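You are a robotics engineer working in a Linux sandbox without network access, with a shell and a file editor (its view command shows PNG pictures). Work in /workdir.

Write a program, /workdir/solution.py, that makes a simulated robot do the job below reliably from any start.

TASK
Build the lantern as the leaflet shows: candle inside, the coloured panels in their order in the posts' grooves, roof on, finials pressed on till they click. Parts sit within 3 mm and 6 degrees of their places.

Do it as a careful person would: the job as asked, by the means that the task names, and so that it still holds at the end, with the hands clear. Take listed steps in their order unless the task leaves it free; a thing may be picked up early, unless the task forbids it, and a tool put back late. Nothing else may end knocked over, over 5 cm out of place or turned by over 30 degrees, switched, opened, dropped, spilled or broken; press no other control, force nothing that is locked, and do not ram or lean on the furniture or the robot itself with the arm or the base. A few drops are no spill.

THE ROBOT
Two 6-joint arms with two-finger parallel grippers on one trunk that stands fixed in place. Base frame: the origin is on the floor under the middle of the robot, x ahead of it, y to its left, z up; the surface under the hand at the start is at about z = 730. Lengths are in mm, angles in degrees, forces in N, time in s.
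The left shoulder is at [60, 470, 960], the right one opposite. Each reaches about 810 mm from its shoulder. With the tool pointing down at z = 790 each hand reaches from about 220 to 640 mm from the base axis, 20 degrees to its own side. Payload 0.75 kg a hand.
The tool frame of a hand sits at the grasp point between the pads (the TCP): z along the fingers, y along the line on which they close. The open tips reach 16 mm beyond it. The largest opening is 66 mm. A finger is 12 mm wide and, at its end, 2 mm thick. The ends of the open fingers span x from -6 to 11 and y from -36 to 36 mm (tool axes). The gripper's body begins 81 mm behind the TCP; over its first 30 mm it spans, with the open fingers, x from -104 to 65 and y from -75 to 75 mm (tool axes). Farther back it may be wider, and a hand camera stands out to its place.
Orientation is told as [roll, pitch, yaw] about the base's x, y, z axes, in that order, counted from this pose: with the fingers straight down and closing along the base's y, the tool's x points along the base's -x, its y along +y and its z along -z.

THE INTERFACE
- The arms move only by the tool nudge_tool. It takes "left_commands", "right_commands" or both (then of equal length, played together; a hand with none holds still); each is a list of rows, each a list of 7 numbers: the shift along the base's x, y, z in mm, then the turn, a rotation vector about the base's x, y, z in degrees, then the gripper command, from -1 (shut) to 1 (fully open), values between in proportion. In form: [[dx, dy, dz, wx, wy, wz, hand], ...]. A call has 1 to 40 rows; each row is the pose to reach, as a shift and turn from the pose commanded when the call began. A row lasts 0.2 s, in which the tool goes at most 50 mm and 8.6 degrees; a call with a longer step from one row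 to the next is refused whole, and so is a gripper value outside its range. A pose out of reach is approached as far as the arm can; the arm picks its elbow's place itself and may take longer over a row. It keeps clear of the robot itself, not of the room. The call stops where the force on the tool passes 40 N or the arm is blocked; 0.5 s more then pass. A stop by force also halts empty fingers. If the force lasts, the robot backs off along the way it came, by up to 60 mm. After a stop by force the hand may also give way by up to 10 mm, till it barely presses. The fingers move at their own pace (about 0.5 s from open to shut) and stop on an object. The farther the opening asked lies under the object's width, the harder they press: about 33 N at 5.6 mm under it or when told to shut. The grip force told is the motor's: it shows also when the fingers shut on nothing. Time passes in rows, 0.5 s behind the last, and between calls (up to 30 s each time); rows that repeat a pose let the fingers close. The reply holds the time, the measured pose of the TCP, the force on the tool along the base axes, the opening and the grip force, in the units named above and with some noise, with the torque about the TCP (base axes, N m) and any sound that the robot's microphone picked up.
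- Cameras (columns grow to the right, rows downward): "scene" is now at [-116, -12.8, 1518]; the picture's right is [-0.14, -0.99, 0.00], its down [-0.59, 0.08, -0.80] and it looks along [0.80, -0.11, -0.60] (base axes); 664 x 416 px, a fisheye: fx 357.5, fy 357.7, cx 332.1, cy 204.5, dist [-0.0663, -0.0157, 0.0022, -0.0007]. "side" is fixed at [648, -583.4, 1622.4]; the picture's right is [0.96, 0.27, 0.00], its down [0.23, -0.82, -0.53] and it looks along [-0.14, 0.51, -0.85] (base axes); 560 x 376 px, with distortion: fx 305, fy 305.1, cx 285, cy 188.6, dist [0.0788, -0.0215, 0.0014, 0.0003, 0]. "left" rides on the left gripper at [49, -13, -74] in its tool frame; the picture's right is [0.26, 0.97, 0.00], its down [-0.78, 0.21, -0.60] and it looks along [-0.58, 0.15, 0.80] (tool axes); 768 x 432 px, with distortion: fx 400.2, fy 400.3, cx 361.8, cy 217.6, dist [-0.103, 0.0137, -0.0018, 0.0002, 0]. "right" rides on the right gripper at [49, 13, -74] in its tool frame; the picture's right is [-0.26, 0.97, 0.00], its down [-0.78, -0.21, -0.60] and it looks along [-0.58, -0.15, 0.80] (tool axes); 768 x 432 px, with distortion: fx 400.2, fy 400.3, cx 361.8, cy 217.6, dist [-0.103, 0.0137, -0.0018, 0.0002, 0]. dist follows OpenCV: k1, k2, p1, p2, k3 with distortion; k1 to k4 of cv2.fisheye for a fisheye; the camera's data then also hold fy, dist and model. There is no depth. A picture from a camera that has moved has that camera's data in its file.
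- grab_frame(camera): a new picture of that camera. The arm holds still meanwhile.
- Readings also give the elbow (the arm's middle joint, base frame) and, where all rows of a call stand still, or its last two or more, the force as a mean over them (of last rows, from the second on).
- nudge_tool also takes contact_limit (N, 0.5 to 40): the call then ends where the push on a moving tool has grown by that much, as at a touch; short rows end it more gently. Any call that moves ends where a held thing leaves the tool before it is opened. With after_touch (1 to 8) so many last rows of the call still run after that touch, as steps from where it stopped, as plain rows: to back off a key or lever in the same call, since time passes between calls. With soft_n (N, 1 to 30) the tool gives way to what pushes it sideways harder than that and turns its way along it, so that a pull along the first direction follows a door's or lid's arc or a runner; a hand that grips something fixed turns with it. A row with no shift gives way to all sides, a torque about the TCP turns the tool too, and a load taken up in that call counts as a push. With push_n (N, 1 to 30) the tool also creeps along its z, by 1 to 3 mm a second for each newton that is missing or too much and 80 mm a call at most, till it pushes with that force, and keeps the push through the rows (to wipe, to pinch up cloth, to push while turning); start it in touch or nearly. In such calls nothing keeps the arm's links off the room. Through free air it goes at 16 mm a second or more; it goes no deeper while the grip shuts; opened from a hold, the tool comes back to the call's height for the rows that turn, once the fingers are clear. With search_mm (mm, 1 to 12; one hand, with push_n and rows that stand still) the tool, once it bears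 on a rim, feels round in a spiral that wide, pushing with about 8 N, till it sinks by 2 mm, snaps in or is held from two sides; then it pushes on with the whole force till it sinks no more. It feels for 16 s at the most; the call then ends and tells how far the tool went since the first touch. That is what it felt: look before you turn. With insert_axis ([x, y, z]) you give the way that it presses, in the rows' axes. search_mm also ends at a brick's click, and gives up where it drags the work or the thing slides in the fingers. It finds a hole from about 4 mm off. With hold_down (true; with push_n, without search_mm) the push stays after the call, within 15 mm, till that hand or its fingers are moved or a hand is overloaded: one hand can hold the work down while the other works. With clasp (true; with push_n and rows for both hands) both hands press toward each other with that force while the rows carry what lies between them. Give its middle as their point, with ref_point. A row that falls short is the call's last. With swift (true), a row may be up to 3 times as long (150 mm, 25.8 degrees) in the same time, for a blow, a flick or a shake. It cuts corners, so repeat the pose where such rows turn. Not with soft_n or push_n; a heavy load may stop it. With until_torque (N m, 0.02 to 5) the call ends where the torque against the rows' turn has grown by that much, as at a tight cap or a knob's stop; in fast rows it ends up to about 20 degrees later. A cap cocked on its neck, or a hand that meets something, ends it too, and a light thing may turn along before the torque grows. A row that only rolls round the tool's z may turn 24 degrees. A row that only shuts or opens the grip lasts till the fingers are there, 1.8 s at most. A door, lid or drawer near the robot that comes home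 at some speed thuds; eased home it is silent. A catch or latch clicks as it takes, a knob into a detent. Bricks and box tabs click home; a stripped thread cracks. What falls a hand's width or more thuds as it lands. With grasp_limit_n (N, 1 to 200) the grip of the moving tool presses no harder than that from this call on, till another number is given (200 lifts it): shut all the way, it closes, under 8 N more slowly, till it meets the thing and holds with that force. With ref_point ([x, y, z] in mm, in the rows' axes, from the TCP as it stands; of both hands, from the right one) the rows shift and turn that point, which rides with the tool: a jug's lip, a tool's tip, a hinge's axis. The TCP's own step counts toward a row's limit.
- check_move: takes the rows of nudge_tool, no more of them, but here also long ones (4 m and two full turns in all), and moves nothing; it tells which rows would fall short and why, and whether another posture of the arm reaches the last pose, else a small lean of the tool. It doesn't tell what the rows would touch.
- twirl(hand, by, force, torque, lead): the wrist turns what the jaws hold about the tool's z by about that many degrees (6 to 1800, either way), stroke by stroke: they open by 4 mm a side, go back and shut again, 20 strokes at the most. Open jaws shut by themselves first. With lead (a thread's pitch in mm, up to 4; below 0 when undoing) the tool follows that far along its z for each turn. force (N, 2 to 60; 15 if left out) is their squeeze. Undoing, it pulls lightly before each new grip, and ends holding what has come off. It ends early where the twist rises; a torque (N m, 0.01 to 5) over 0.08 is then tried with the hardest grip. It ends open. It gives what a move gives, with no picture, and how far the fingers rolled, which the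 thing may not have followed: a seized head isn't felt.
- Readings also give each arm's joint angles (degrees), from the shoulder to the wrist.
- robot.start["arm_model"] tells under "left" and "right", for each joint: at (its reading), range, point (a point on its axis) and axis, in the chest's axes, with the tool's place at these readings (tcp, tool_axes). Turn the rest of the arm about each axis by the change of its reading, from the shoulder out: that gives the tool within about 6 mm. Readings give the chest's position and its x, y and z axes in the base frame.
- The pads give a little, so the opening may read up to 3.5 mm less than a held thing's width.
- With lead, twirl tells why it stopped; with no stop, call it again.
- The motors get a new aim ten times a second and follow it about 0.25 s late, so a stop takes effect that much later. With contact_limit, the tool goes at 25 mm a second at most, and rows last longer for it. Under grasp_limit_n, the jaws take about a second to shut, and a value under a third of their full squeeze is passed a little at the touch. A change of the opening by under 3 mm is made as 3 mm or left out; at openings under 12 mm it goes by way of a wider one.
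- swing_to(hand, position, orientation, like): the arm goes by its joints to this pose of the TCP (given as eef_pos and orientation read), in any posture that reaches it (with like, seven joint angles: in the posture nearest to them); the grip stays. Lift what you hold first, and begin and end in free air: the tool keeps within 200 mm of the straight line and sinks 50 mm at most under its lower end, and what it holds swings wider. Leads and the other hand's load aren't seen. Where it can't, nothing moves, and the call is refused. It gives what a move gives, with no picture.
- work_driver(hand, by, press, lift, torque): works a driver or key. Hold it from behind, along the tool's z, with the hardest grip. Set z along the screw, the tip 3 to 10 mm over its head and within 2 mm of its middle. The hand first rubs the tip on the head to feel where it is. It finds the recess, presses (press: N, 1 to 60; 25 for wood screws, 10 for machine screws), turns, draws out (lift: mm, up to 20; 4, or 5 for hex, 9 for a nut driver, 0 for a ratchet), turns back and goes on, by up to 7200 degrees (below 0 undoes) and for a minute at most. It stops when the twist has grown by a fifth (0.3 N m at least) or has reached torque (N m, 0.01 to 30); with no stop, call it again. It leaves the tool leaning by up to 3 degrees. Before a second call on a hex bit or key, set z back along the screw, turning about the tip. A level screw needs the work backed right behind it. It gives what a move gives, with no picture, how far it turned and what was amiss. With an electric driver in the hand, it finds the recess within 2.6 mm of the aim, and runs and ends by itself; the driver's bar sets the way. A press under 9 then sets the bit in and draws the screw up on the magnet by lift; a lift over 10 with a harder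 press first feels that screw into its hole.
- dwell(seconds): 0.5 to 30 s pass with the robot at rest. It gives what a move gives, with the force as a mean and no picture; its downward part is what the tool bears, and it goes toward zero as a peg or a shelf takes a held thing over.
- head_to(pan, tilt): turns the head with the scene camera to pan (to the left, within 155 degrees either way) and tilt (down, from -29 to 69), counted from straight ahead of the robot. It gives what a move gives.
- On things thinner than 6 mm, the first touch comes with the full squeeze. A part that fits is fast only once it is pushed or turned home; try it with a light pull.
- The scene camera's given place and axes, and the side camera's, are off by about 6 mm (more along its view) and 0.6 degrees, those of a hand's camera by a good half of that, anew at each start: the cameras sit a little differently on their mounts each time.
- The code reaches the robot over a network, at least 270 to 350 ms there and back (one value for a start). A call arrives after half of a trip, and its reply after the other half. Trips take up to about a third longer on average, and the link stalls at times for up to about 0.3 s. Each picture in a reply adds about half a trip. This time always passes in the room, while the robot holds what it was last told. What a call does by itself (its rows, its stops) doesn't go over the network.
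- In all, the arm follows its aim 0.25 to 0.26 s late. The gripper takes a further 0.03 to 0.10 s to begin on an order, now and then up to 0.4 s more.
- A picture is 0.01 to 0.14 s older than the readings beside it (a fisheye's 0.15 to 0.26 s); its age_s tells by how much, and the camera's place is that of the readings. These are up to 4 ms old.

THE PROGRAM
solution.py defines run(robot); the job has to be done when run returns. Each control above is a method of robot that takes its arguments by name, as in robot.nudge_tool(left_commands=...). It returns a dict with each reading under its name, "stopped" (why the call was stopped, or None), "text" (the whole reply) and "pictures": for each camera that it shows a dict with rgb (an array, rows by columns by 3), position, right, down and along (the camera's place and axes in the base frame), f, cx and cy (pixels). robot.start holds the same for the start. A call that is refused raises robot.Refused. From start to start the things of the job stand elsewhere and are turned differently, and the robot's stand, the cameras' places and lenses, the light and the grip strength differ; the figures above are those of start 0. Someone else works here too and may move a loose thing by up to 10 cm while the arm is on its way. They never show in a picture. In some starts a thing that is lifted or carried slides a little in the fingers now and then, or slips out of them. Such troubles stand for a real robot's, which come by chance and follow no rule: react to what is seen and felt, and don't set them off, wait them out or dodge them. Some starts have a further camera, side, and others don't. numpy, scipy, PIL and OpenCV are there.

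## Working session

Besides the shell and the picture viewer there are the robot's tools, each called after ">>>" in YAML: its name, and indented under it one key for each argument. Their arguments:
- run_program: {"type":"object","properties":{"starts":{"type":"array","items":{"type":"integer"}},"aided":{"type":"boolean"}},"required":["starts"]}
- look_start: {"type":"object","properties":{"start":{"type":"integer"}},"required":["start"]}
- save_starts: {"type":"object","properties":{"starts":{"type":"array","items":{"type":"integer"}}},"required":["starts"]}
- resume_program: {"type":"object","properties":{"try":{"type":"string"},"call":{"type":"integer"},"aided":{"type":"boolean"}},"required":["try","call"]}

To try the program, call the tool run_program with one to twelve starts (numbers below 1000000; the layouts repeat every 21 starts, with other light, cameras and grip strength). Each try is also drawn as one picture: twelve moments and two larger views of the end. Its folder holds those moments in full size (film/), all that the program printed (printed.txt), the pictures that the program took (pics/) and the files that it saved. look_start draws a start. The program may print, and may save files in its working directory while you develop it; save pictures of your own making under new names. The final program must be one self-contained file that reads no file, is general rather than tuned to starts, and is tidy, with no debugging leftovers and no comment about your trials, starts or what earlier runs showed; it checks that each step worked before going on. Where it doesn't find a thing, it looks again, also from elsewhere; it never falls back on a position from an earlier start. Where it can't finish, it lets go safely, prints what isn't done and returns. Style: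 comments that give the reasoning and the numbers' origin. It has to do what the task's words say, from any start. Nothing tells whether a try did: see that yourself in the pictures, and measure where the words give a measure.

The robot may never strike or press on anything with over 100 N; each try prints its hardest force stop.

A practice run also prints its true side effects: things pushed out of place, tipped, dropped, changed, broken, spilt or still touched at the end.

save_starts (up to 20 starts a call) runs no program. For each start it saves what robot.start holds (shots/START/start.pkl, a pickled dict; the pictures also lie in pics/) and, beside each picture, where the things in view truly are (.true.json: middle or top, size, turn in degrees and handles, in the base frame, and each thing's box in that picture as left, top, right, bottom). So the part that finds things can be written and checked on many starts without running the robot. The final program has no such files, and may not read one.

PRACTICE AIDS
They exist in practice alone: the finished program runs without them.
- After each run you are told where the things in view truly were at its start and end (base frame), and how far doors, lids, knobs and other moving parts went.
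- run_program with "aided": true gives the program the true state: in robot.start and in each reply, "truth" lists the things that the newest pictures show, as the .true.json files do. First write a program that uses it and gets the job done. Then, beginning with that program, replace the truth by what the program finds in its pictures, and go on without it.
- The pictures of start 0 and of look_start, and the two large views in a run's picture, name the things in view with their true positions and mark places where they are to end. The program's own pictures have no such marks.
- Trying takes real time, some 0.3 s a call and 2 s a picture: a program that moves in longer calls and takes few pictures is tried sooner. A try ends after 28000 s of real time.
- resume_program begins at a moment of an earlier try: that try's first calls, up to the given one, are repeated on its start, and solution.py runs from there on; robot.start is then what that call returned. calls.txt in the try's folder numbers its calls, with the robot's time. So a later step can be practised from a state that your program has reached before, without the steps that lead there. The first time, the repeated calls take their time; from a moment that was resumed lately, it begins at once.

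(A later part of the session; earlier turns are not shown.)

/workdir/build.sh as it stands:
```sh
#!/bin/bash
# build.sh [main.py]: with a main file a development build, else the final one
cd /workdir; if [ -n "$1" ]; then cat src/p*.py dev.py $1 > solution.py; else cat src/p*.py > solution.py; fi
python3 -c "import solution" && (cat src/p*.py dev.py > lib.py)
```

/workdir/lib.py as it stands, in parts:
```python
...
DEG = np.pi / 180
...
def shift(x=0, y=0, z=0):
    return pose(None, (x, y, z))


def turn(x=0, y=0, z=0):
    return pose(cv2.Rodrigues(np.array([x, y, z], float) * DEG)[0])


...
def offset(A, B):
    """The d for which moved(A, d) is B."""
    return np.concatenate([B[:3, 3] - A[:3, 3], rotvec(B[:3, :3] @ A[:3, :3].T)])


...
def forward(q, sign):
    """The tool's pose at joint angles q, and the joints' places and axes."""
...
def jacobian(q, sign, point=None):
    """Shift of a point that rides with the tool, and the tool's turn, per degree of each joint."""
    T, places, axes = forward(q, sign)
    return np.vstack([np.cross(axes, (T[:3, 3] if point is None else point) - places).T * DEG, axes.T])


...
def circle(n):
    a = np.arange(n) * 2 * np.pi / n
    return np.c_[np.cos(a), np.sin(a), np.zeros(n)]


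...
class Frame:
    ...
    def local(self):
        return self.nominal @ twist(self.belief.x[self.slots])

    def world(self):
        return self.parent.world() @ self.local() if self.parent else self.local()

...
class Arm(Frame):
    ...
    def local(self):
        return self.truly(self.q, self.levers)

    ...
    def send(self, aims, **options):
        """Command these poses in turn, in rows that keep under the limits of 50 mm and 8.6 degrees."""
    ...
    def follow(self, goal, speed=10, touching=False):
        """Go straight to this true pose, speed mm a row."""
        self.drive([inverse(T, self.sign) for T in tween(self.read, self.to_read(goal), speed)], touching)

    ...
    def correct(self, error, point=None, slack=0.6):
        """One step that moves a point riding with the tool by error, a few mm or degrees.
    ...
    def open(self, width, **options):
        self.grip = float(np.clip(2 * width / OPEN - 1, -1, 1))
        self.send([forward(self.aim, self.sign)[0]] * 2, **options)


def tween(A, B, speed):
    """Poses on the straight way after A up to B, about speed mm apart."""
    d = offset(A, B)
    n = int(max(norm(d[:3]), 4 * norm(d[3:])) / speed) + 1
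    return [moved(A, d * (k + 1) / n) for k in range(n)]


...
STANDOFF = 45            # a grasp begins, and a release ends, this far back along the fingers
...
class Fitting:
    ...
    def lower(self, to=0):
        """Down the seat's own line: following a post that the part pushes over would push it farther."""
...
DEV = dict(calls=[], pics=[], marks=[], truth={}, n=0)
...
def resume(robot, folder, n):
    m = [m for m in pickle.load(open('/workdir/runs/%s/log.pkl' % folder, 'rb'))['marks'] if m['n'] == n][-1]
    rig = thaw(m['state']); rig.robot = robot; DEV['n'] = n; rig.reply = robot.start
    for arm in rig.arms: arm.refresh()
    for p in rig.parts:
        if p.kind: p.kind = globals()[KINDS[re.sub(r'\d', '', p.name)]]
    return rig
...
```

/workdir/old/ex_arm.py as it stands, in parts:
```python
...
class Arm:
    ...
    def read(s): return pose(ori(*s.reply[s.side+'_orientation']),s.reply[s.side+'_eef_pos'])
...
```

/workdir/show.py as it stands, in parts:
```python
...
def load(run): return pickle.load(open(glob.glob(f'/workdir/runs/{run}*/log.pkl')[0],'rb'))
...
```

View /workdir/v/a.png

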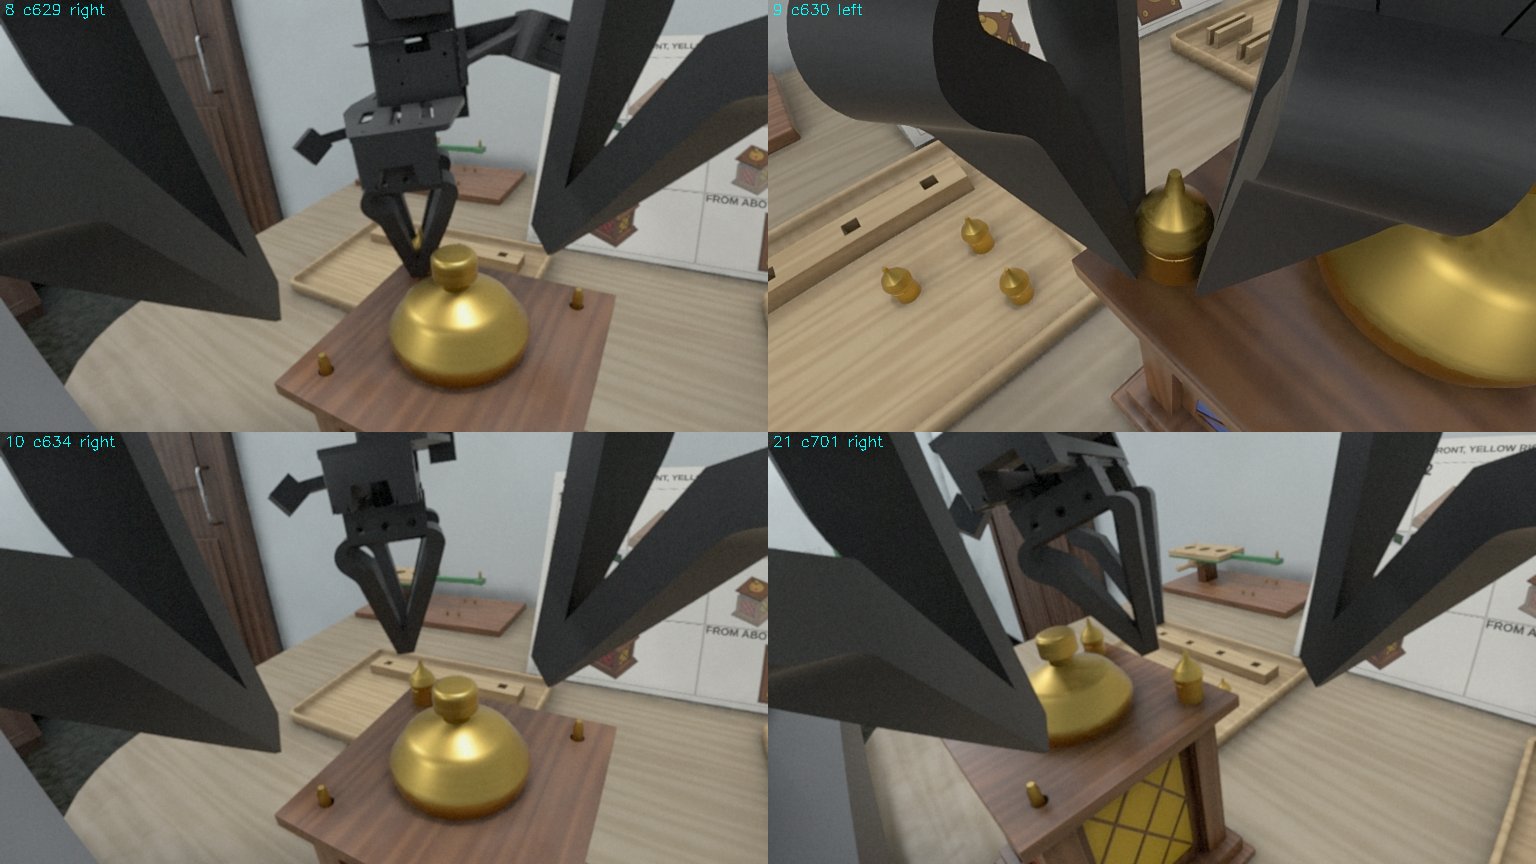

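```bash
cd /workdir; python - <<'E'
from lib import *
from show import load
L=load('022')
for i,p in enumerate(L['pics']):
    if i not in (5,7,9,10,16,18,19,20,21): continue
    print(i,p['n'])
    for t in p['truth'] or []:
        if t['centre'][0]<400 and abs(t['centre'][1])<100 and ('post' in t['name'] or 'finial' in t['name'] or 'roof' in t['name']): print('   ',t['name'],t['centre'],t['size'],t['yaw'],t.get('tilt'),t['foot_top_z'])
for c in L['calls']:
    if 604<c['n']<611 or 628<c['n']<636 or 694<c['n']<703:
        r=c['r']; print(c['n'],c['name'],{k:(np.array(v)[-1].round(1) if 'commands' in k else v) for k,v in c['kw'].items()}, {k:r[k] for k in r if k.startswith('left') and k[5:] in('eef_pos','contact_force','opening')}, [ (k,r[k]) for k in r if not k.startswith(('left','right','truth','chest','head','time','stopped'))])
E
```

```text
5 593
    grooved post [261.0, 40.0, 812.0] [18.0, 18.0, 147.0] -89.0 0 [739.0, 886.0]
    grooved post [364.0, -57.0, 813.0] [18.0, 18.0, 147.0] 89.0 0 [739.0, 886.0]
    grooved post [264.0, -60.0, 812.0] [18.0, 18.0, 147.0] 1.0 0 [739.0, 886.0]
    grooved post [361.0, 42.0, 813.0] [18.0, 18.0, 147.0] -180.0 0 [739.0, 886.0]
    domed roof [312.0, -8.0, 897.0] [138.0, 138.0, 60.0] 2.0 0 [867.0, 927.0]
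    brass finial [361.0, 45.0, 908.0] [18.0, 18.0, 31.0] -103.0 1 [892.0, 923.0]
7 604
    grooved post [261.0, 40.0, 813.0] [18.0, 18.0, 147.0] -89.0 0 [739.0, 886.0]
    grooved post [364.0, -57.0, 813.0] [18.0, 18.0, 147.0] 89.0 0 [739.0, 886.0]
    grooved post [264.0, -60.0, 812.0] [18.0, 18.0, 147.0] 1.0 0 [739.0, 886.0]
    grooved post [361.0, 43.0, 813.0] [18.0, 18.0, 147.0] -180.0 1 [739.0, 886.0]
    domed roof [312.0, -8.0, 897.0] [138.0, 138.0, 60.0] 2.0 0 [867.0, 927.0]
    brass finial [360.0, 44.0, 894.0] [18.0, 18.0, 31.0] -103.0 2 [878.0, 909.0]
9 630
    grooved post [261.0, 41.0, 813.0] [18.0, 18.0, 147.0] -89.0 0 [739.0, 886.0]
    grooved post [364.0, -57.0, 812.0] [18.0, 18.0, 147.0] 89.0 0 [739.0, 886.0]
    grooved post [264.0, -60.0, 812.0] [18.0, 18.0, 147.0] 1.0 0 [739.0, 886.0]
    grooved post [361.0, 43.0, 812.0] [18.0, 18.0, 147.0] -180.0 0 [739.0, 886.0]
    domed roof [312.0, -8.0, 897.0] [138.0, 138.0, 60.0] 1.0 0 [867.0, 927.0]
    brass finial [361.0, 43.0, 891.0] [18.0, 18.0, 31.0] -103.0 0 [875.0, 906.0]
10 634
    grooved post [261.0, 40.0, 813.0] [18.0, 18.0, 147.0] -89.0 0 [739.0, 886.0]
    grooved post [364.0, -57.0, 813.0] [18.0, 18.0, 147.0] 90.0 0 [739.0, 886.0]
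    grooved post [263.0, -60.0, 813.0] [18.0, 18.0, 147.0] 2.0 1 [739.0, 886.0]
    grooved post [362.0, 43.0, 813.0] [18.0, 18.0, 147.0] -179.0 0 [739.0, 886.0]
    domed roof [312.0, -8.0, 897.0] [138.0, 138.0, 60.0] 1.0 0 [867.0, 927.0]
    brass finial [362.0, 43.0, 891.0] [18.0, 18.0, 31.0] -104.0 0 [875.0, 906.0]
16 665
    grooved post [261.0, 40.0, 813.0] [18.0, 18.0, 147.0] -89.0 0 [739.0, 886.0]
    grooved post [364.0, -57.0, 813.0] [18.0, 18.0, 147.0] 90.0 0 [739.0, 886.0]
    grooved post [263.0, -60.0, 813.0] [18.0, 18.0, 147.0] 2.0 1 [739.0, 886.0]
    grooved post [362.0, 43.0, 813.0] [18.0, 18.0, 147.0] -179.0 0 [739.0, 886.0]
    domed roof [312.0, -8.0, 897.0] [138.0, 138.0, 60.0] 1.0 0 [867.0, 927.0]
    brass finial [362.0, 43.0, 891.0] [18.0, 18.0, 31.0] -104.0 0 [875.0, 906.0]
    brass finial [364.0, -57.0, 905.0] [18.0, 18.0, 31.0] -89.0 0 [889.0, 920.0]
18 671
    grooved post [261.0, 40.0, 812.0] [18.0, 18.0, 147.0] -89.0 0 [739.0, 886.0]
    grooved post [364.0, -57.0, 813.0] [18.0, 18.0, 147.0] 90.0 0 [739.0, 886.0]
    grooved post [264.0, -60.0, 813.0] [18.0, 18.0, 147.0] 2.0 0 [739.0, 886.0]
    grooved post [361.0, 43.0, 812.0] [18.0, 18.0, 147.0] -179.0 0 [739.0, 886.0]
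    domed roof [313.0, -9.0, 897.0] [138.0, 138.0, 60.0] 1.0 0 [867.0, 927.0]
    brass finial [361.0, 43.0, 891.0] [18.0, 18.0, 31.0] -104.0 0 [875.0, 906.0]
    brass finial [364.0, -57.0, 894.0] [18.0, 18.0, 31.0] -90.0 1 [879.0, 910.0]
19 696
    grooved post [262.0, 40.0, 812.0] [18.0, 18.0, 147.0] -89.0 0 [739.0, 886.0]
    grooved post [364.0, -57.0, 812.0] [18.0, 18.0, 147.0] 90.0 0 [739.0, 886.0]
    grooved post [264.0, -60.0, 812.0] [18.0, 18.0, 147.0] 2.0 0 [739.0, 886.0]
    grooved post [361.0, 43.0, 812.0] [18.0, 18.0, 147.0] -179.0 0 [739.0, 886.0]
    domed roof [314.0, -9.0, 897.0] [138.0, 138.0, 60.0] 1.0 0 [867.0, 927.0]
    brass finial [361.0, 43.0, 891.0] [18.0, 18.0, 31.0] -104.0 0 [875.0, 906.0]
    brass finial [364.0, -56.0, 892.0] [18.0, 18.0, 31.0] -90.0 0 [876.0, 907.0]
20 697
    grooved post [261.0, 40.0, 813.0] [18.0, 18.0, 147.0] -89.0 0 [739.0, 886.0]
    grooved post [364.0, -57.0, 812.0] [18.0, 18.0, 147.0] 90.0 0 [739.0, 886.0]
    grooved post [264.0, -60.0, 812.0] [18.0, 18.0, 147.0] 2.0 0 [739.0, 886.0]
    grooved post [361.0, 43.0, 813.0] [18.0, 18.0, 147.0] -179.0 0 [739.0, 886.0]
    domed roof [314.0, -9.0, 897.0] [138.0, 138.0, 60.0] 1.0 0 [867.0, 927.0]
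    brass finial [361.0, 43.0, 891.0] [18.0, 18.0, 31.0] -104.0 0 [875.0, 906.0]
    brass finial [364.0, -56.0, 892.0] [18.0, 18.0, 31.0] -90.0 0 [876.0, 907.0]
21 701
    grooved post [262.0, 40.0, 813.0] [18.0, 18.0, 147.0] -89.0 0 [739.0, 886.0]
    grooved post [364.0, -57.0, 812.0] [18.0, 18.0, 147.0] 90.0 0 [739.0, 886.0]
    grooved post [264.0, -60.0, 812.0] [18.0, 18.0, 147.0] 2.0 0 [739.0, 886.0]
    grooved post [361.0, 43.0, 812.0] [18.0, 18.0, 147.0] -179.0 0 [739.0, 886.0]
    domed roof [314.0, -9.0, 897.0] [138.0, 138.0, 60.0] 1.0 0 [867.0, 927.0]
    brass finial [361.0, 43.0, 891.0] [18.0, 18.0, 31.0] -104.0 0 [875.0, 906.0]
    brass finial [364.0, -57.0, 892.0] [18.0, 18.0, 31.0] -91.0 0 [876.0, 908.0]
605 nudge_tool {'left_commands': array([ 3.8, -0.7, -0.4,  0. ,  0. ,  0. , -1. ])} {'left_eef_pos': [363.4, 44.7, 900.6], 'left_contact_force': [-6.0, 7.7, 1.4], 'left_opening': 16.2} []
606 nudge_tool {'left_commands': array([-0.4,  1.8, -0.9,  0. ,  0. ,  0. , -1. ])} {'left_eef_pos': [363.6, 44.6, 900.5], 'left_contact_force': [0.8, -1.4, 5.8], 'left_opening': 16.2} []
607 nudge_tool {'left_commands': array([ 0. ,  1.1, -0.3,  0. ,  0. ,  0. , -1. ])} {'left_eef_pos': [364.0, 44.5, 900.1], 'left_contact_force': [2.8, -5.7, 9.4], 'left_opening': 16.2} []
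608 nudge_tool {'left_commands': array([-0.3,  1.1,  0.6,  0. ,  0. ,  0. , -1. ])} {'left_eef_pos': [363.8, 45.0, 899.2], 'left_contact_force': [4.3, -7.3, 9.5], 'left_opening': 16.2} [('heard', 'snap')]
609 nudge_tool {'left_commands': array([-0.2,  0.8, -0.7,  0. ,  0. ,  0. , -1. ])} {'left_eef_pos': [363.4, 45.6, 899.1], 'left_contact_force': [4.0, -8.5, 11.2], 'left_opening': 16.2} []
610 nudge_tool {'left_commands': array([-0. ,  0.5, -2.2,  0. ,  0. ,  0. , -1. ])} {'left_eef_pos': [363.2, 46.0, 899.1], 'left_contact_force': [2.6, -5.2, 10.5], 'left_opening': 16.2} []
629 grab_frame {'camera': 'right'} {} [('taken', '')]
630 grab_frame {'camera': 'left'} {} [('taken', '')]
631 nudge_tool {'left_commands': array([ 5.7, -8.2, 37.3, -4.2, -2.5, -0.5, -1. ])} {'left_eef_pos': [363.1, 45.9, 890.3], 'left_contact_force': [6.3, -9.7, 4.7], 'left_opening': 14.8} []
632 nudge_tool {'left_commands': array([0. , 0. , 0. , 0. , 0. , 0. , 0.1])} {'left_eef_pos': [363.7, 47.0, 890.9], 'left_contact_force': [6.9, -7.9, 4.1], 'left_opening': 34.5} [('heard', 'pop')]
633 nudge_tool {'left_commands': array([ 0.3,  0.4, 59. , -1.3, -1.1, -0.1,  0.1])} {'left_eef_pos': [362.1, 48.6, 935.0], 'left_contact_force': [-0.9, -0.2, -5.5], 'left_opening': 34.8} [('heard', 'snap')]
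634 grab_frame {'camera': 'right'} {} [('taken', '')]
635 nudge_tool {'left_commands': array([-73.5, 299.6,  81.6,   0.8,   2.3,  40. ,   0.1])} {'left_eef_pos': [292.5, 341.5, 1039.2], 'left_contact_force': [5.7, -3.7, 1.8], 'left_opening': 34.8} []
695 nudge_tool {'left_commands': array([ 0. ,  0.7, -0.6,  0. ,  0. ,  0. , -1. ])} {'left_eef_pos': [364.2, -52.4, 896.4], 'left_contact_force': [4.4, -9.7, 24.7], 'left_opening': 16.2} []
696 grab_frame {'camera': 'right'} {} [('taken', '')]
697 grab_frame {'camera': 'left'} {} [('taken', '')]
698 nudge_tool {'left_commands': array([ 4.6, -9.4, 36.2, -3.8, -2.5, -0.4, -1. ])} {'left_eef_pos': [364.5, -52.7, 896.2], 'left_contact_force': [4.3, -8.5, 7.7], 'left_opening': 16.0} []
699 nudge_tool {'left_commands': array([0. , 0. , 0. , 0. , 0. , 0. , 0.1])} {'left_eef_pos': [364.1, -51.2, 893.8], 'left_contact_force': [0.9, -4.0, 2.3], 'left_opening': 35.0} []
700 nudge_tool {'left_commands': array([-11.1,   9.8,  56.5,  -1.1,  -0.5,  -0.2,   0.1])} {'left_eef_pos': [355.4, -41.2, 930.1], 'left_contact_force': [6.1, -10.6, -1.3], 'left_opening': 35.0} []
701 grab_frame {'camera': 'right'} {} [('taken', '')]
702 nudge_tool {'left_commands': array([-66.3, 387.9,  86.2,  11.4,  14.7,  25.3,   0.1])} {'left_eef_pos': [291.7, 343.7, 1040.8], 'left_contact_force': [4.7, -3.6, 1.6], 'left_opening': 35.0} []
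```

```bash
cd /workdir
cp x2.py x4.py; cat >> x4.py <<'E'
KJ = np.array([43, 265, 227, 10, 37, 10.])
def main(robot):
    rig = resume(robot, '022_start0', 671); arm = rig.left; part = [p for p in rig.parts if p.parent is arm][0]
    T0 = arm.read.copy(); aim0 = arm.aim.copy()
    for k in range(12):
        J = jacobian(arm.q, arm.sign, (arm.read @ part.local())[:3, 3])[:3] / DEG / 1000
        arm.send([forward(arm.aim + J.T @ (0, 0, -2.5) / KJ / DEG, arm.sign)[0]] * 2)
        print(k, offset(T0, arm.read).round(2), arm.force, rig.reply['left_wrist_torque'], (arm.aim - arm.q).round(2), rig.reply.get('heard'))
        if rig.reply.get('heard'): break
    rig.robot.grab_frame(camera='right'); print([(t['name'], t['centre'], t['foot_top_z'], t['tilt']) for t in DEV['truth'] if 'finial' in t['name']])
    arm.send(tween(forward(arm.aim, 1)[0], forward(aim0, 1)[0], 4)); print(offset(T0, arm.read).round(2), arm.force, rig.reply.get('heard'))
    arm.open(34); print(offset(T0, arm.read).round(2), arm.force, rig.reply.get('heard'))
    arm.follow(arm.world() @ shift(z=-STANDOFF), 6)
    rig.robot.grab_frame(camera='right'); print([(t['name'], t['centre'], t['foot_top_z'], t['tilt']) for t in DEV['truth'] if 'finial' in t['name']])
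E
./build.sh x4.py
```

```text
(no output)
```

>>> resume_program:
  try: "022_start0"
  call: 671
  aided: true

```text
start 0: the program ran to its end; ended at 1149 s after 17 calls; force stops 0; side effects: none; picture: runs/023_start0/film.png
truly, at the start (base frame, mm): lantern base middle [564.0, -75.0, 741.0], turned -90.0 degrees; candle holder middle [498.0, 263.0, 751.0], turned -90.0 degrees; battery candle middle [498.0, 193.0, 754.0], turned -90.0 degrees; grooved post middle [593.0, 253.0, 812.0], turned -90.0 degrees; red panel middle [558.0, -277.0, 792.0], turned -90.0 degrees; grooved post middle [593.0, 193.0, 812.0], turned 0.0 degrees; yellow panel middle [470.0, -277.0, 792.0], turned -90.0 degrees; grooved post middle [593.0, 133.0, 812.0], turned 0.0 degrees; green panel middle [602.0, -277.0, 792.0], turned -90.0 degrees; grooved post middle [593.0, 73.0, 812.0], turned -90.0 degrees; blue panel middle [514.0, -277.0, 792.0], turned -90.0 degrees; domed roof middle [538.0, -417.0, 766.0], turned -90.0 degrees; brass finial middle [473.0, 123.0, 751.0], turned -90.0 degrees; brass finial middle [473.0, 68.0, 751.0], turned -90.0 degrees; brass finial middle [525.0, 123.0, 751.0], turned -90.0 degrees; brass finial middle [525.0, 68.0, 751.0], turned -90.0 degrees
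truly, at the end (base frame, mm): lantern base middle [312.0, -8.0, 741.0], turned -89.0 degrees; grooved post middle [261.0, 41.0, 812.0], turned -89.0 degrees; red panel middle [262.0, -8.0, 808.0], turned -89.0 degrees; grooved post middle [363.0, -57.0, 812.0], turned 91.0 degrees; yellow panel middle [313.0, -58.0, 808.0], turned -178.0 degrees; grooved post middle [263.0, -59.0, 812.0], turned 1.0 degrees; green panel middle [363.0, -6.0, 808.0], turned -89.0 degrees; grooved post middle [361.0, 43.0, 812.0], turned -179.0 degrees; domed roof middle [312.0, -7.0, 897.0], turned 1.0 degrees; brass finial middle [361.0, 43.0, 891.0], turned -104.0 degrees; brass finial middle [471.0, 69.0, 751.0], turned -90.0 degrees; brass finial middle [363.0, -57.0, 892.0], turned -86.0 degrees; brass finial middle [523.0, 69.0, 751.0], turned -90.0 degrees; post tray middle [536.0, 164.0, 741.0], turned -90.0 degrees; panel tray middle [534.0, -357.0, 743.0], turned -89.0 degrees; lantern leaflet middle [766.0, -141.0, 863.0], turned -88.0 degrees
0 [-0.4   0.7  -2.4   0.14 -0.    0.13] [-1.5  4.   2.2] [-0.17, -0.07, -0.02] [ 0.45  0.66  0.11 -0.91  0.39  0.9 ] None
1 [-0.5   0.8  -2.5   0.14 -0.    0.13] [-0.5  1.   7.8] [-0.25, -0.15, 0.0] [ 0.44  1.02  0.26 -0.65  0.67  0.9 ] None
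2 [-0.9   1.   -2.6   0.21  0.06  0.13] [ 5.2 -8.6 14.5] [0.01, -0.09, -0.02] [ 0.42  1.36  0.46 -0.43  0.82  0.89] None
3 [-1.3   1.   -2.4   0.23  0.34  0.17] [ 3.9 -5.1 15.8] [-0.1, -0.15, -0.02] [ 0.46  1.62  0.89 -0.44  0.78  0.97] None
4 [-2.3   1.3  -2.5   0.25  0.61  0.51] [ 5.5 -6.1 17.1] [-0.12, -0.19, 0.0] [ 0.43  2.    1.05 -0.33  0.86  0.62] None
5 [-3.5   2.4  -2.7   0.34  0.96  0.55] [ 5.4 -8.7 20.3] [-0.05, -0.11, -0.05] [ 0.46  2.51  0.95 -0.38  0.99  0.67] None
6 [-4.9   2.7  -2.8   0.3   1.3   0.55] [  5.7 -10.4  24.5] [-0.01, -0.06, 0.05] [ 0.46  2.98  0.94 -0.5   1.19  0.73] None
7 [-6.    4.4  -3.5   0.73  1.57  0.69] [ 1.2 -0.2 22.4] [-0.19, -0.14, -0.02] [ 0.44  3.37  1.01 -0.3   1.    0.6 ] None
8 [-6.9   4.5  -3.8   0.54  1.92  0.77] [ 3.8 -4.7 23.5] [-0.25, -0.2, -0.04] [ 0.49  3.81  0.98 -0.51  1.36  0.64] None
9 [-6.8   7.4  -9.4   1.33  2.25  0.66] [  7.1 -10.   27.3] [0.35, 0.02, 0.04] [ 0.63  3.83  0.83 -0.33  1.43  0.91] None
10 [-6.8   7.6  -9.4   1.33  2.25  0.66] [ 6.7 -7.9 29.4] [0.1, -0.27, -0.02] [ 0.64  4.2   0.96 -0.15  1.68  0.92] None
11 [-6.8   7.7  -9.4   1.33  2.25  0.66] [  9.6 -11.2  33.4] [0.11, -0.1, -0.06] [0.65 4.54 1.14 0.03 1.91 0.93] None
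[('brass finial', [359.0, 47.0, 891.0], [875.0, 907.0], 2), ('brass finial', [471.0, 69.0, 751.0], [736.0, 767.0], 0), ('brass finial', [357.0, -50.0, 892.0], [876.0, 908.0], 4), ('brass finial', [523.0, 69.0, 751.0], [736.0, 767.0], 0)]
[-1.3   2.7  -5.4   0.91  0.18  0.26] [-3.   6.5 -0.1] None
[-1.3   1.8  -5.4   0.64  0.19  0.09] [-1.1  2.2  1.2] None
[('brass finial', [361.0, 43.0, 891.0], [875.0, 906.0], 0), ('brass finial', [471.0, 69.0, 751.0], [736.0, 767.0], 0), ('brass finial', [363.0, -57.0, 892.0], [876.0, 908.0], 0), ('brass finial', [523.0, 69.0, 751.0], [736.0, 767.0], 0)]
cpu 0 s, 0 pictures
```

```bash
cd /workdir; cp x2.py x4.py; cat >> x4.py <<'E'
def main(robot):
    rig = resume(robot, '022_start0', 671); arm = rig.left; part = [p for p in rig.parts if p.parent is arm][0]
    T0 = arm.read.copy(); aim0 = arm.aim.copy(); cmd = lambda: forward(arm.aim, 1)[0]
    def rep(t): print(t, offset(T0, arm.read).round(1), arm.force, offset(arm.read, cmd()).round(1), arm.opening, rig.reply.get('heard'))
    def tr(): rig.robot.grab_frame(camera='right'); print([(t['centre'], t['foot_top_z'], t['tilt']) for t in DEV['truth'] if 'finial' in t['name'] and t['centre'][2] > 800])
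    def push(upto, dz=2):
        for k in range(30):
            e = -offset(T0, arm.read); arm.send([shift(.6 * e[0], .6 * e[1], -dz) @ cmd()]); k % 2 and rep('down')
            if arm.force[2] > upto or rig.reply.get('heard') or rig.reply['stopped']: break
    push(14); tr()
    C = cmd(); arm.send([shift(*2 * circle(8)[k % 8]) @ C for k in range(16)] + [C]); rep('wiggle')
    p = (arm.read @ part.local())[:3, 3]
    arm.send([shift(*p) @ turn(z=a) @ shift(*-p) @ C for a in (4, 8, 4, 0, -4, -8, -4, 0)]); rep('twist'); tr()
    arm.send(tween(cmd(), forward(aim0, 1)[0], 4)); rep('off'); arm.open(34)
    T0 = shift(z=14) @ T0; arm.follow(shift(z=14) @ arm.world(), 3); rep('up')
    for _ in range(3): arm.correct(offset(arm.read, T0))
    rep('up'); aim0 = arm.aim.copy(); arm.open(9); rep('shut'); push(37, 3); rep('end'); tr()
    arm.send(tween(cmd(), forward(aim0, 1)[0], 4)); rep('off'); arm.open(34); arm.follow(shift(z=30) @ arm.world(), 3); tr()
E
./build.sh x4.py
```

```text
(no output)
```

>>> resume_program:
  try: "022_start0"
  call: 671
  aided: true

```text
start 0: the program ran to its end; ended at 1180 s after 45 calls; force stops 0; side effects: none; picture: runs/024_start0/film.png
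truly, at the start (base frame, mm): lantern base middle [564.0, -75.0, 741.0], turned -90.0 degrees; candle holder middle [498.0, 263.0, 751.0], turned -90.0 degrees; battery candle middle [498.0, 193.0, 754.0], turned -90.0 degrees; grooved post middle [593.0, 253.0, 812.0], turned -90.0 degrees; red panel middle [558.0, -277.0, 792.0], turned -90.0 degrees; grooved post middle [593.0, 193.0, 812.0], turned 0.0 degrees; yellow panel middle [470.0, -277.0, 792.0], turned -90.0 degrees; grooved post middle [593.0, 133.0, 812.0], turned 0.0 degrees; green panel middle [602.0, -277.0, 792.0], turned -90.0 degrees; grooved post middle [593.0, 73.0, 812.0], turned -90.0 degrees; blue panel middle [514.0, -277.0, 792.0], turned -90.0 degrees; domed roof middle [538.0, -417.0, 766.0], turned -90.0 degrees; brass finial middle [473.0, 123.0, 751.0], turned -90.0 degrees; brass finial middle [473.0, 68.0, 751.0], turned -90.0 degrees; brass finial middle [525.0, 123.0, 751.0], turned -90.0 degrees; brass finial middle [525.0, 68.0, 751.0], turned -90.0 degrees
truly, at the end (base frame, mm): lantern base middle [313.0, -9.0, 741.0], turned -89.0 degrees; grooved post middle [262.0, 40.0, 812.0], turned -89.0 degrees; red panel middle [262.0, -11.0, 808.0], turned -89.0 degrees; grooved post middle [364.0, -58.0, 813.0], turned 91.0 degrees; yellow panel middle [314.0, -58.0, 808.0], turned -179.0 degrees; grooved post middle [264.0, -60.0, 812.0], turned 1.0 degrees; green panel middle [363.0, -8.0, 808.0], turned -89.0 degrees; grooved post middle [362.0, 42.0, 812.0], turned -179.0 degrees; domed roof middle [314.0, -10.0, 897.0], turned 1.0 degrees; brass finial middle [362.0, 42.0, 891.0], turned -104.0 degrees; brass finial middle [471.0, 69.0, 751.0], turned -90.0 degrees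; brass finial middle [364.0, -58.0, 891.0], turned -87.0 degrees; brass finial middle [523.0, 69.0, 751.0], turned -90.0 degrees; post tray middle [536.0, 164.0, 741.0], turned -90.0 degrees; panel tray middle [534.0, -357.0, 743.0], turned -89.0 degrees; lantern leaflet middle [766.0, -141.0, 863.0], turned -88.0 degrees
16.2 None
[([361.0, 43.0, 891.0], [875.0, 906.0], 0), ([364.0, -58.0, 892.0], [876.0, 907.0], 1)]
wiggle [-0.1  0.2 -2.3 -1.3 -0.9  0. ] [ 0.8 -0.5 10.4] [ -2.9   4.  -16.4   2.1   0.3   0.3] 16.2 None
twist [ 0.3  1.4 -2.5 -1.5 -0.9 -0.2] [-1.7  4.5  9.2] [ -3.3   2.8 -16.2   2.3   0.2   0.6] 16.2 None
[([361.0, 43.0, 891.0], [875.0, 906.0], 0), ([364.0, -56.0, 892.0], [876.0, 908.0], 1)]
off [-0.2  1.9 -2.  -0.  -0.1  0.1] [-4.5  9.7  0.1] [-1.2 -1.5 -2.7  0.8 -0.5  0.2] 16.2 None
up [-0.1  1.  -5.1  0.5 -0.2  0.1] [ 0.3 -0.7 -2.4] [-0.3 -2.5 21.7 -1.5 -1.5  0.2] 34.2 None
up [-0.2  0.3 -1.4  0.5 -0.2 -0. ] [  7.3 -11.5   0. ] [-1.6 -0.9 19.9 -1.4 -1.4  0.3] 34.2 None
shut [-0.4  0.1 -0.6  0.4 -0.3 -0. ] [ 6.7 -9.9 -0.2] [-1.4 -0.7 19.1 -1.3 -1.3  0.3] 8.8 None
down [-0.2 -0.3 -0.9  0.  -0.5 -0.1] [  7.  -11.    2.9] [-1.1 -0.3 13.4 -1.  -1.1  0.3] 8.8 None
down [-0.1 -0.6 -1.5 -0.6 -0.9 -0.1] [  4.7 -10.1   5.8] [-0.9  0.2  8.  -0.4 -0.7  0.4] 9.0 None
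down [-0.1 -1.1 -1.6 -1.1 -1.1 -0.2] [ 4.6 -8.6  6.3] [-0.6  1.3  2.1  0.1 -0.5  0.4] 9.0 None
down [-0.1 -1.2 -1.9 -1.7 -1.4 -0.2] [ 4.4 -9.6  9.1] [-0.6  3.  -3.6  0.8 -0.2  0.5] 9.2 None
down [ 0.1 -1.4 -2.1 -2.3 -1.7 -0.3] [ 3.9 -7.8 12.3] [-0.8  4.8 -9.4  1.4  0.1  0.6] 9.5 None
down [ 0.3 -1.  -2.3 -2.9 -2.1 -0.3] [ 3.7 -7.7 13.9] [ -1.1   5.6 -15.2   1.9   0.5   0.6] 9.5 None
down [ 0.4 -0.5 -2.5 -3.4 -2.4 -0.4] [ 4.1 -7.3 16.3] [ -1.5   6.1 -21.    2.4   0.8   0.7] 9.8 None
down [ 0.9 -0.8 -2.6 -3.9 -2.7 -0.3] [ 2.9 -5.6 17.5] [ -2.6   6.9 -26.9   3.    1.1   0.6] 9.8 None
down [ 1.4 -1.3 -2.8 -4.6 -3.1 -0.2] [ 2.2 -5.3 20.9] [ -4.4   8.6 -32.7   3.7   1.5   0.5] 9.8 None
down [ 1.2 -1.4 -2.8 -5.2 -3.3 -0.2] [ 2.9 -6.7 24.5] [ -5.6  10.  -38.7   4.3   1.7   0.5] 9.8 None
   [call 711] None heard: snap
down [ 0.4 -1.3 -4.2 -5.7 -3.7 -0.2] [ 3.  -7.  27.7] [ -6.2  11.6 -43.3   4.8   2.1   0.5] 10.0 snap
end [ 0.4 -1.3 -4.2 -5.7 -3.7 -0.2] [ 3.  -7.  27.7] [ -6.2  11.6 -43.3   4.8   2.1   0.5] 10.0 snap
[([362.0, 40.0, 891.0], [875.0, 907.0], 1), ([366.0, -61.0, 891.0], [875.0, 906.0], 1)]
   [call 713] stopped in row 12 (left hand): the held thing left the tool; the commanded pose is now the measured one stopped in row 12 (left hand): the held thing left the tool; the commanded pose is now the measured one
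off [-2.4  4.6 -2.3 -1.3 -1.3  0.1] [ 2.9 -5.9  1.4] [ 0. -0.  0. -0. -0. -0.] 8.5 None
[([362.0, 42.0, 891.0], [875.0, 906.0], 0), ([364.0, -58.0, 891.0], [875.0, 906.0], 0)]
cpu 0 s, 0 pictures
```

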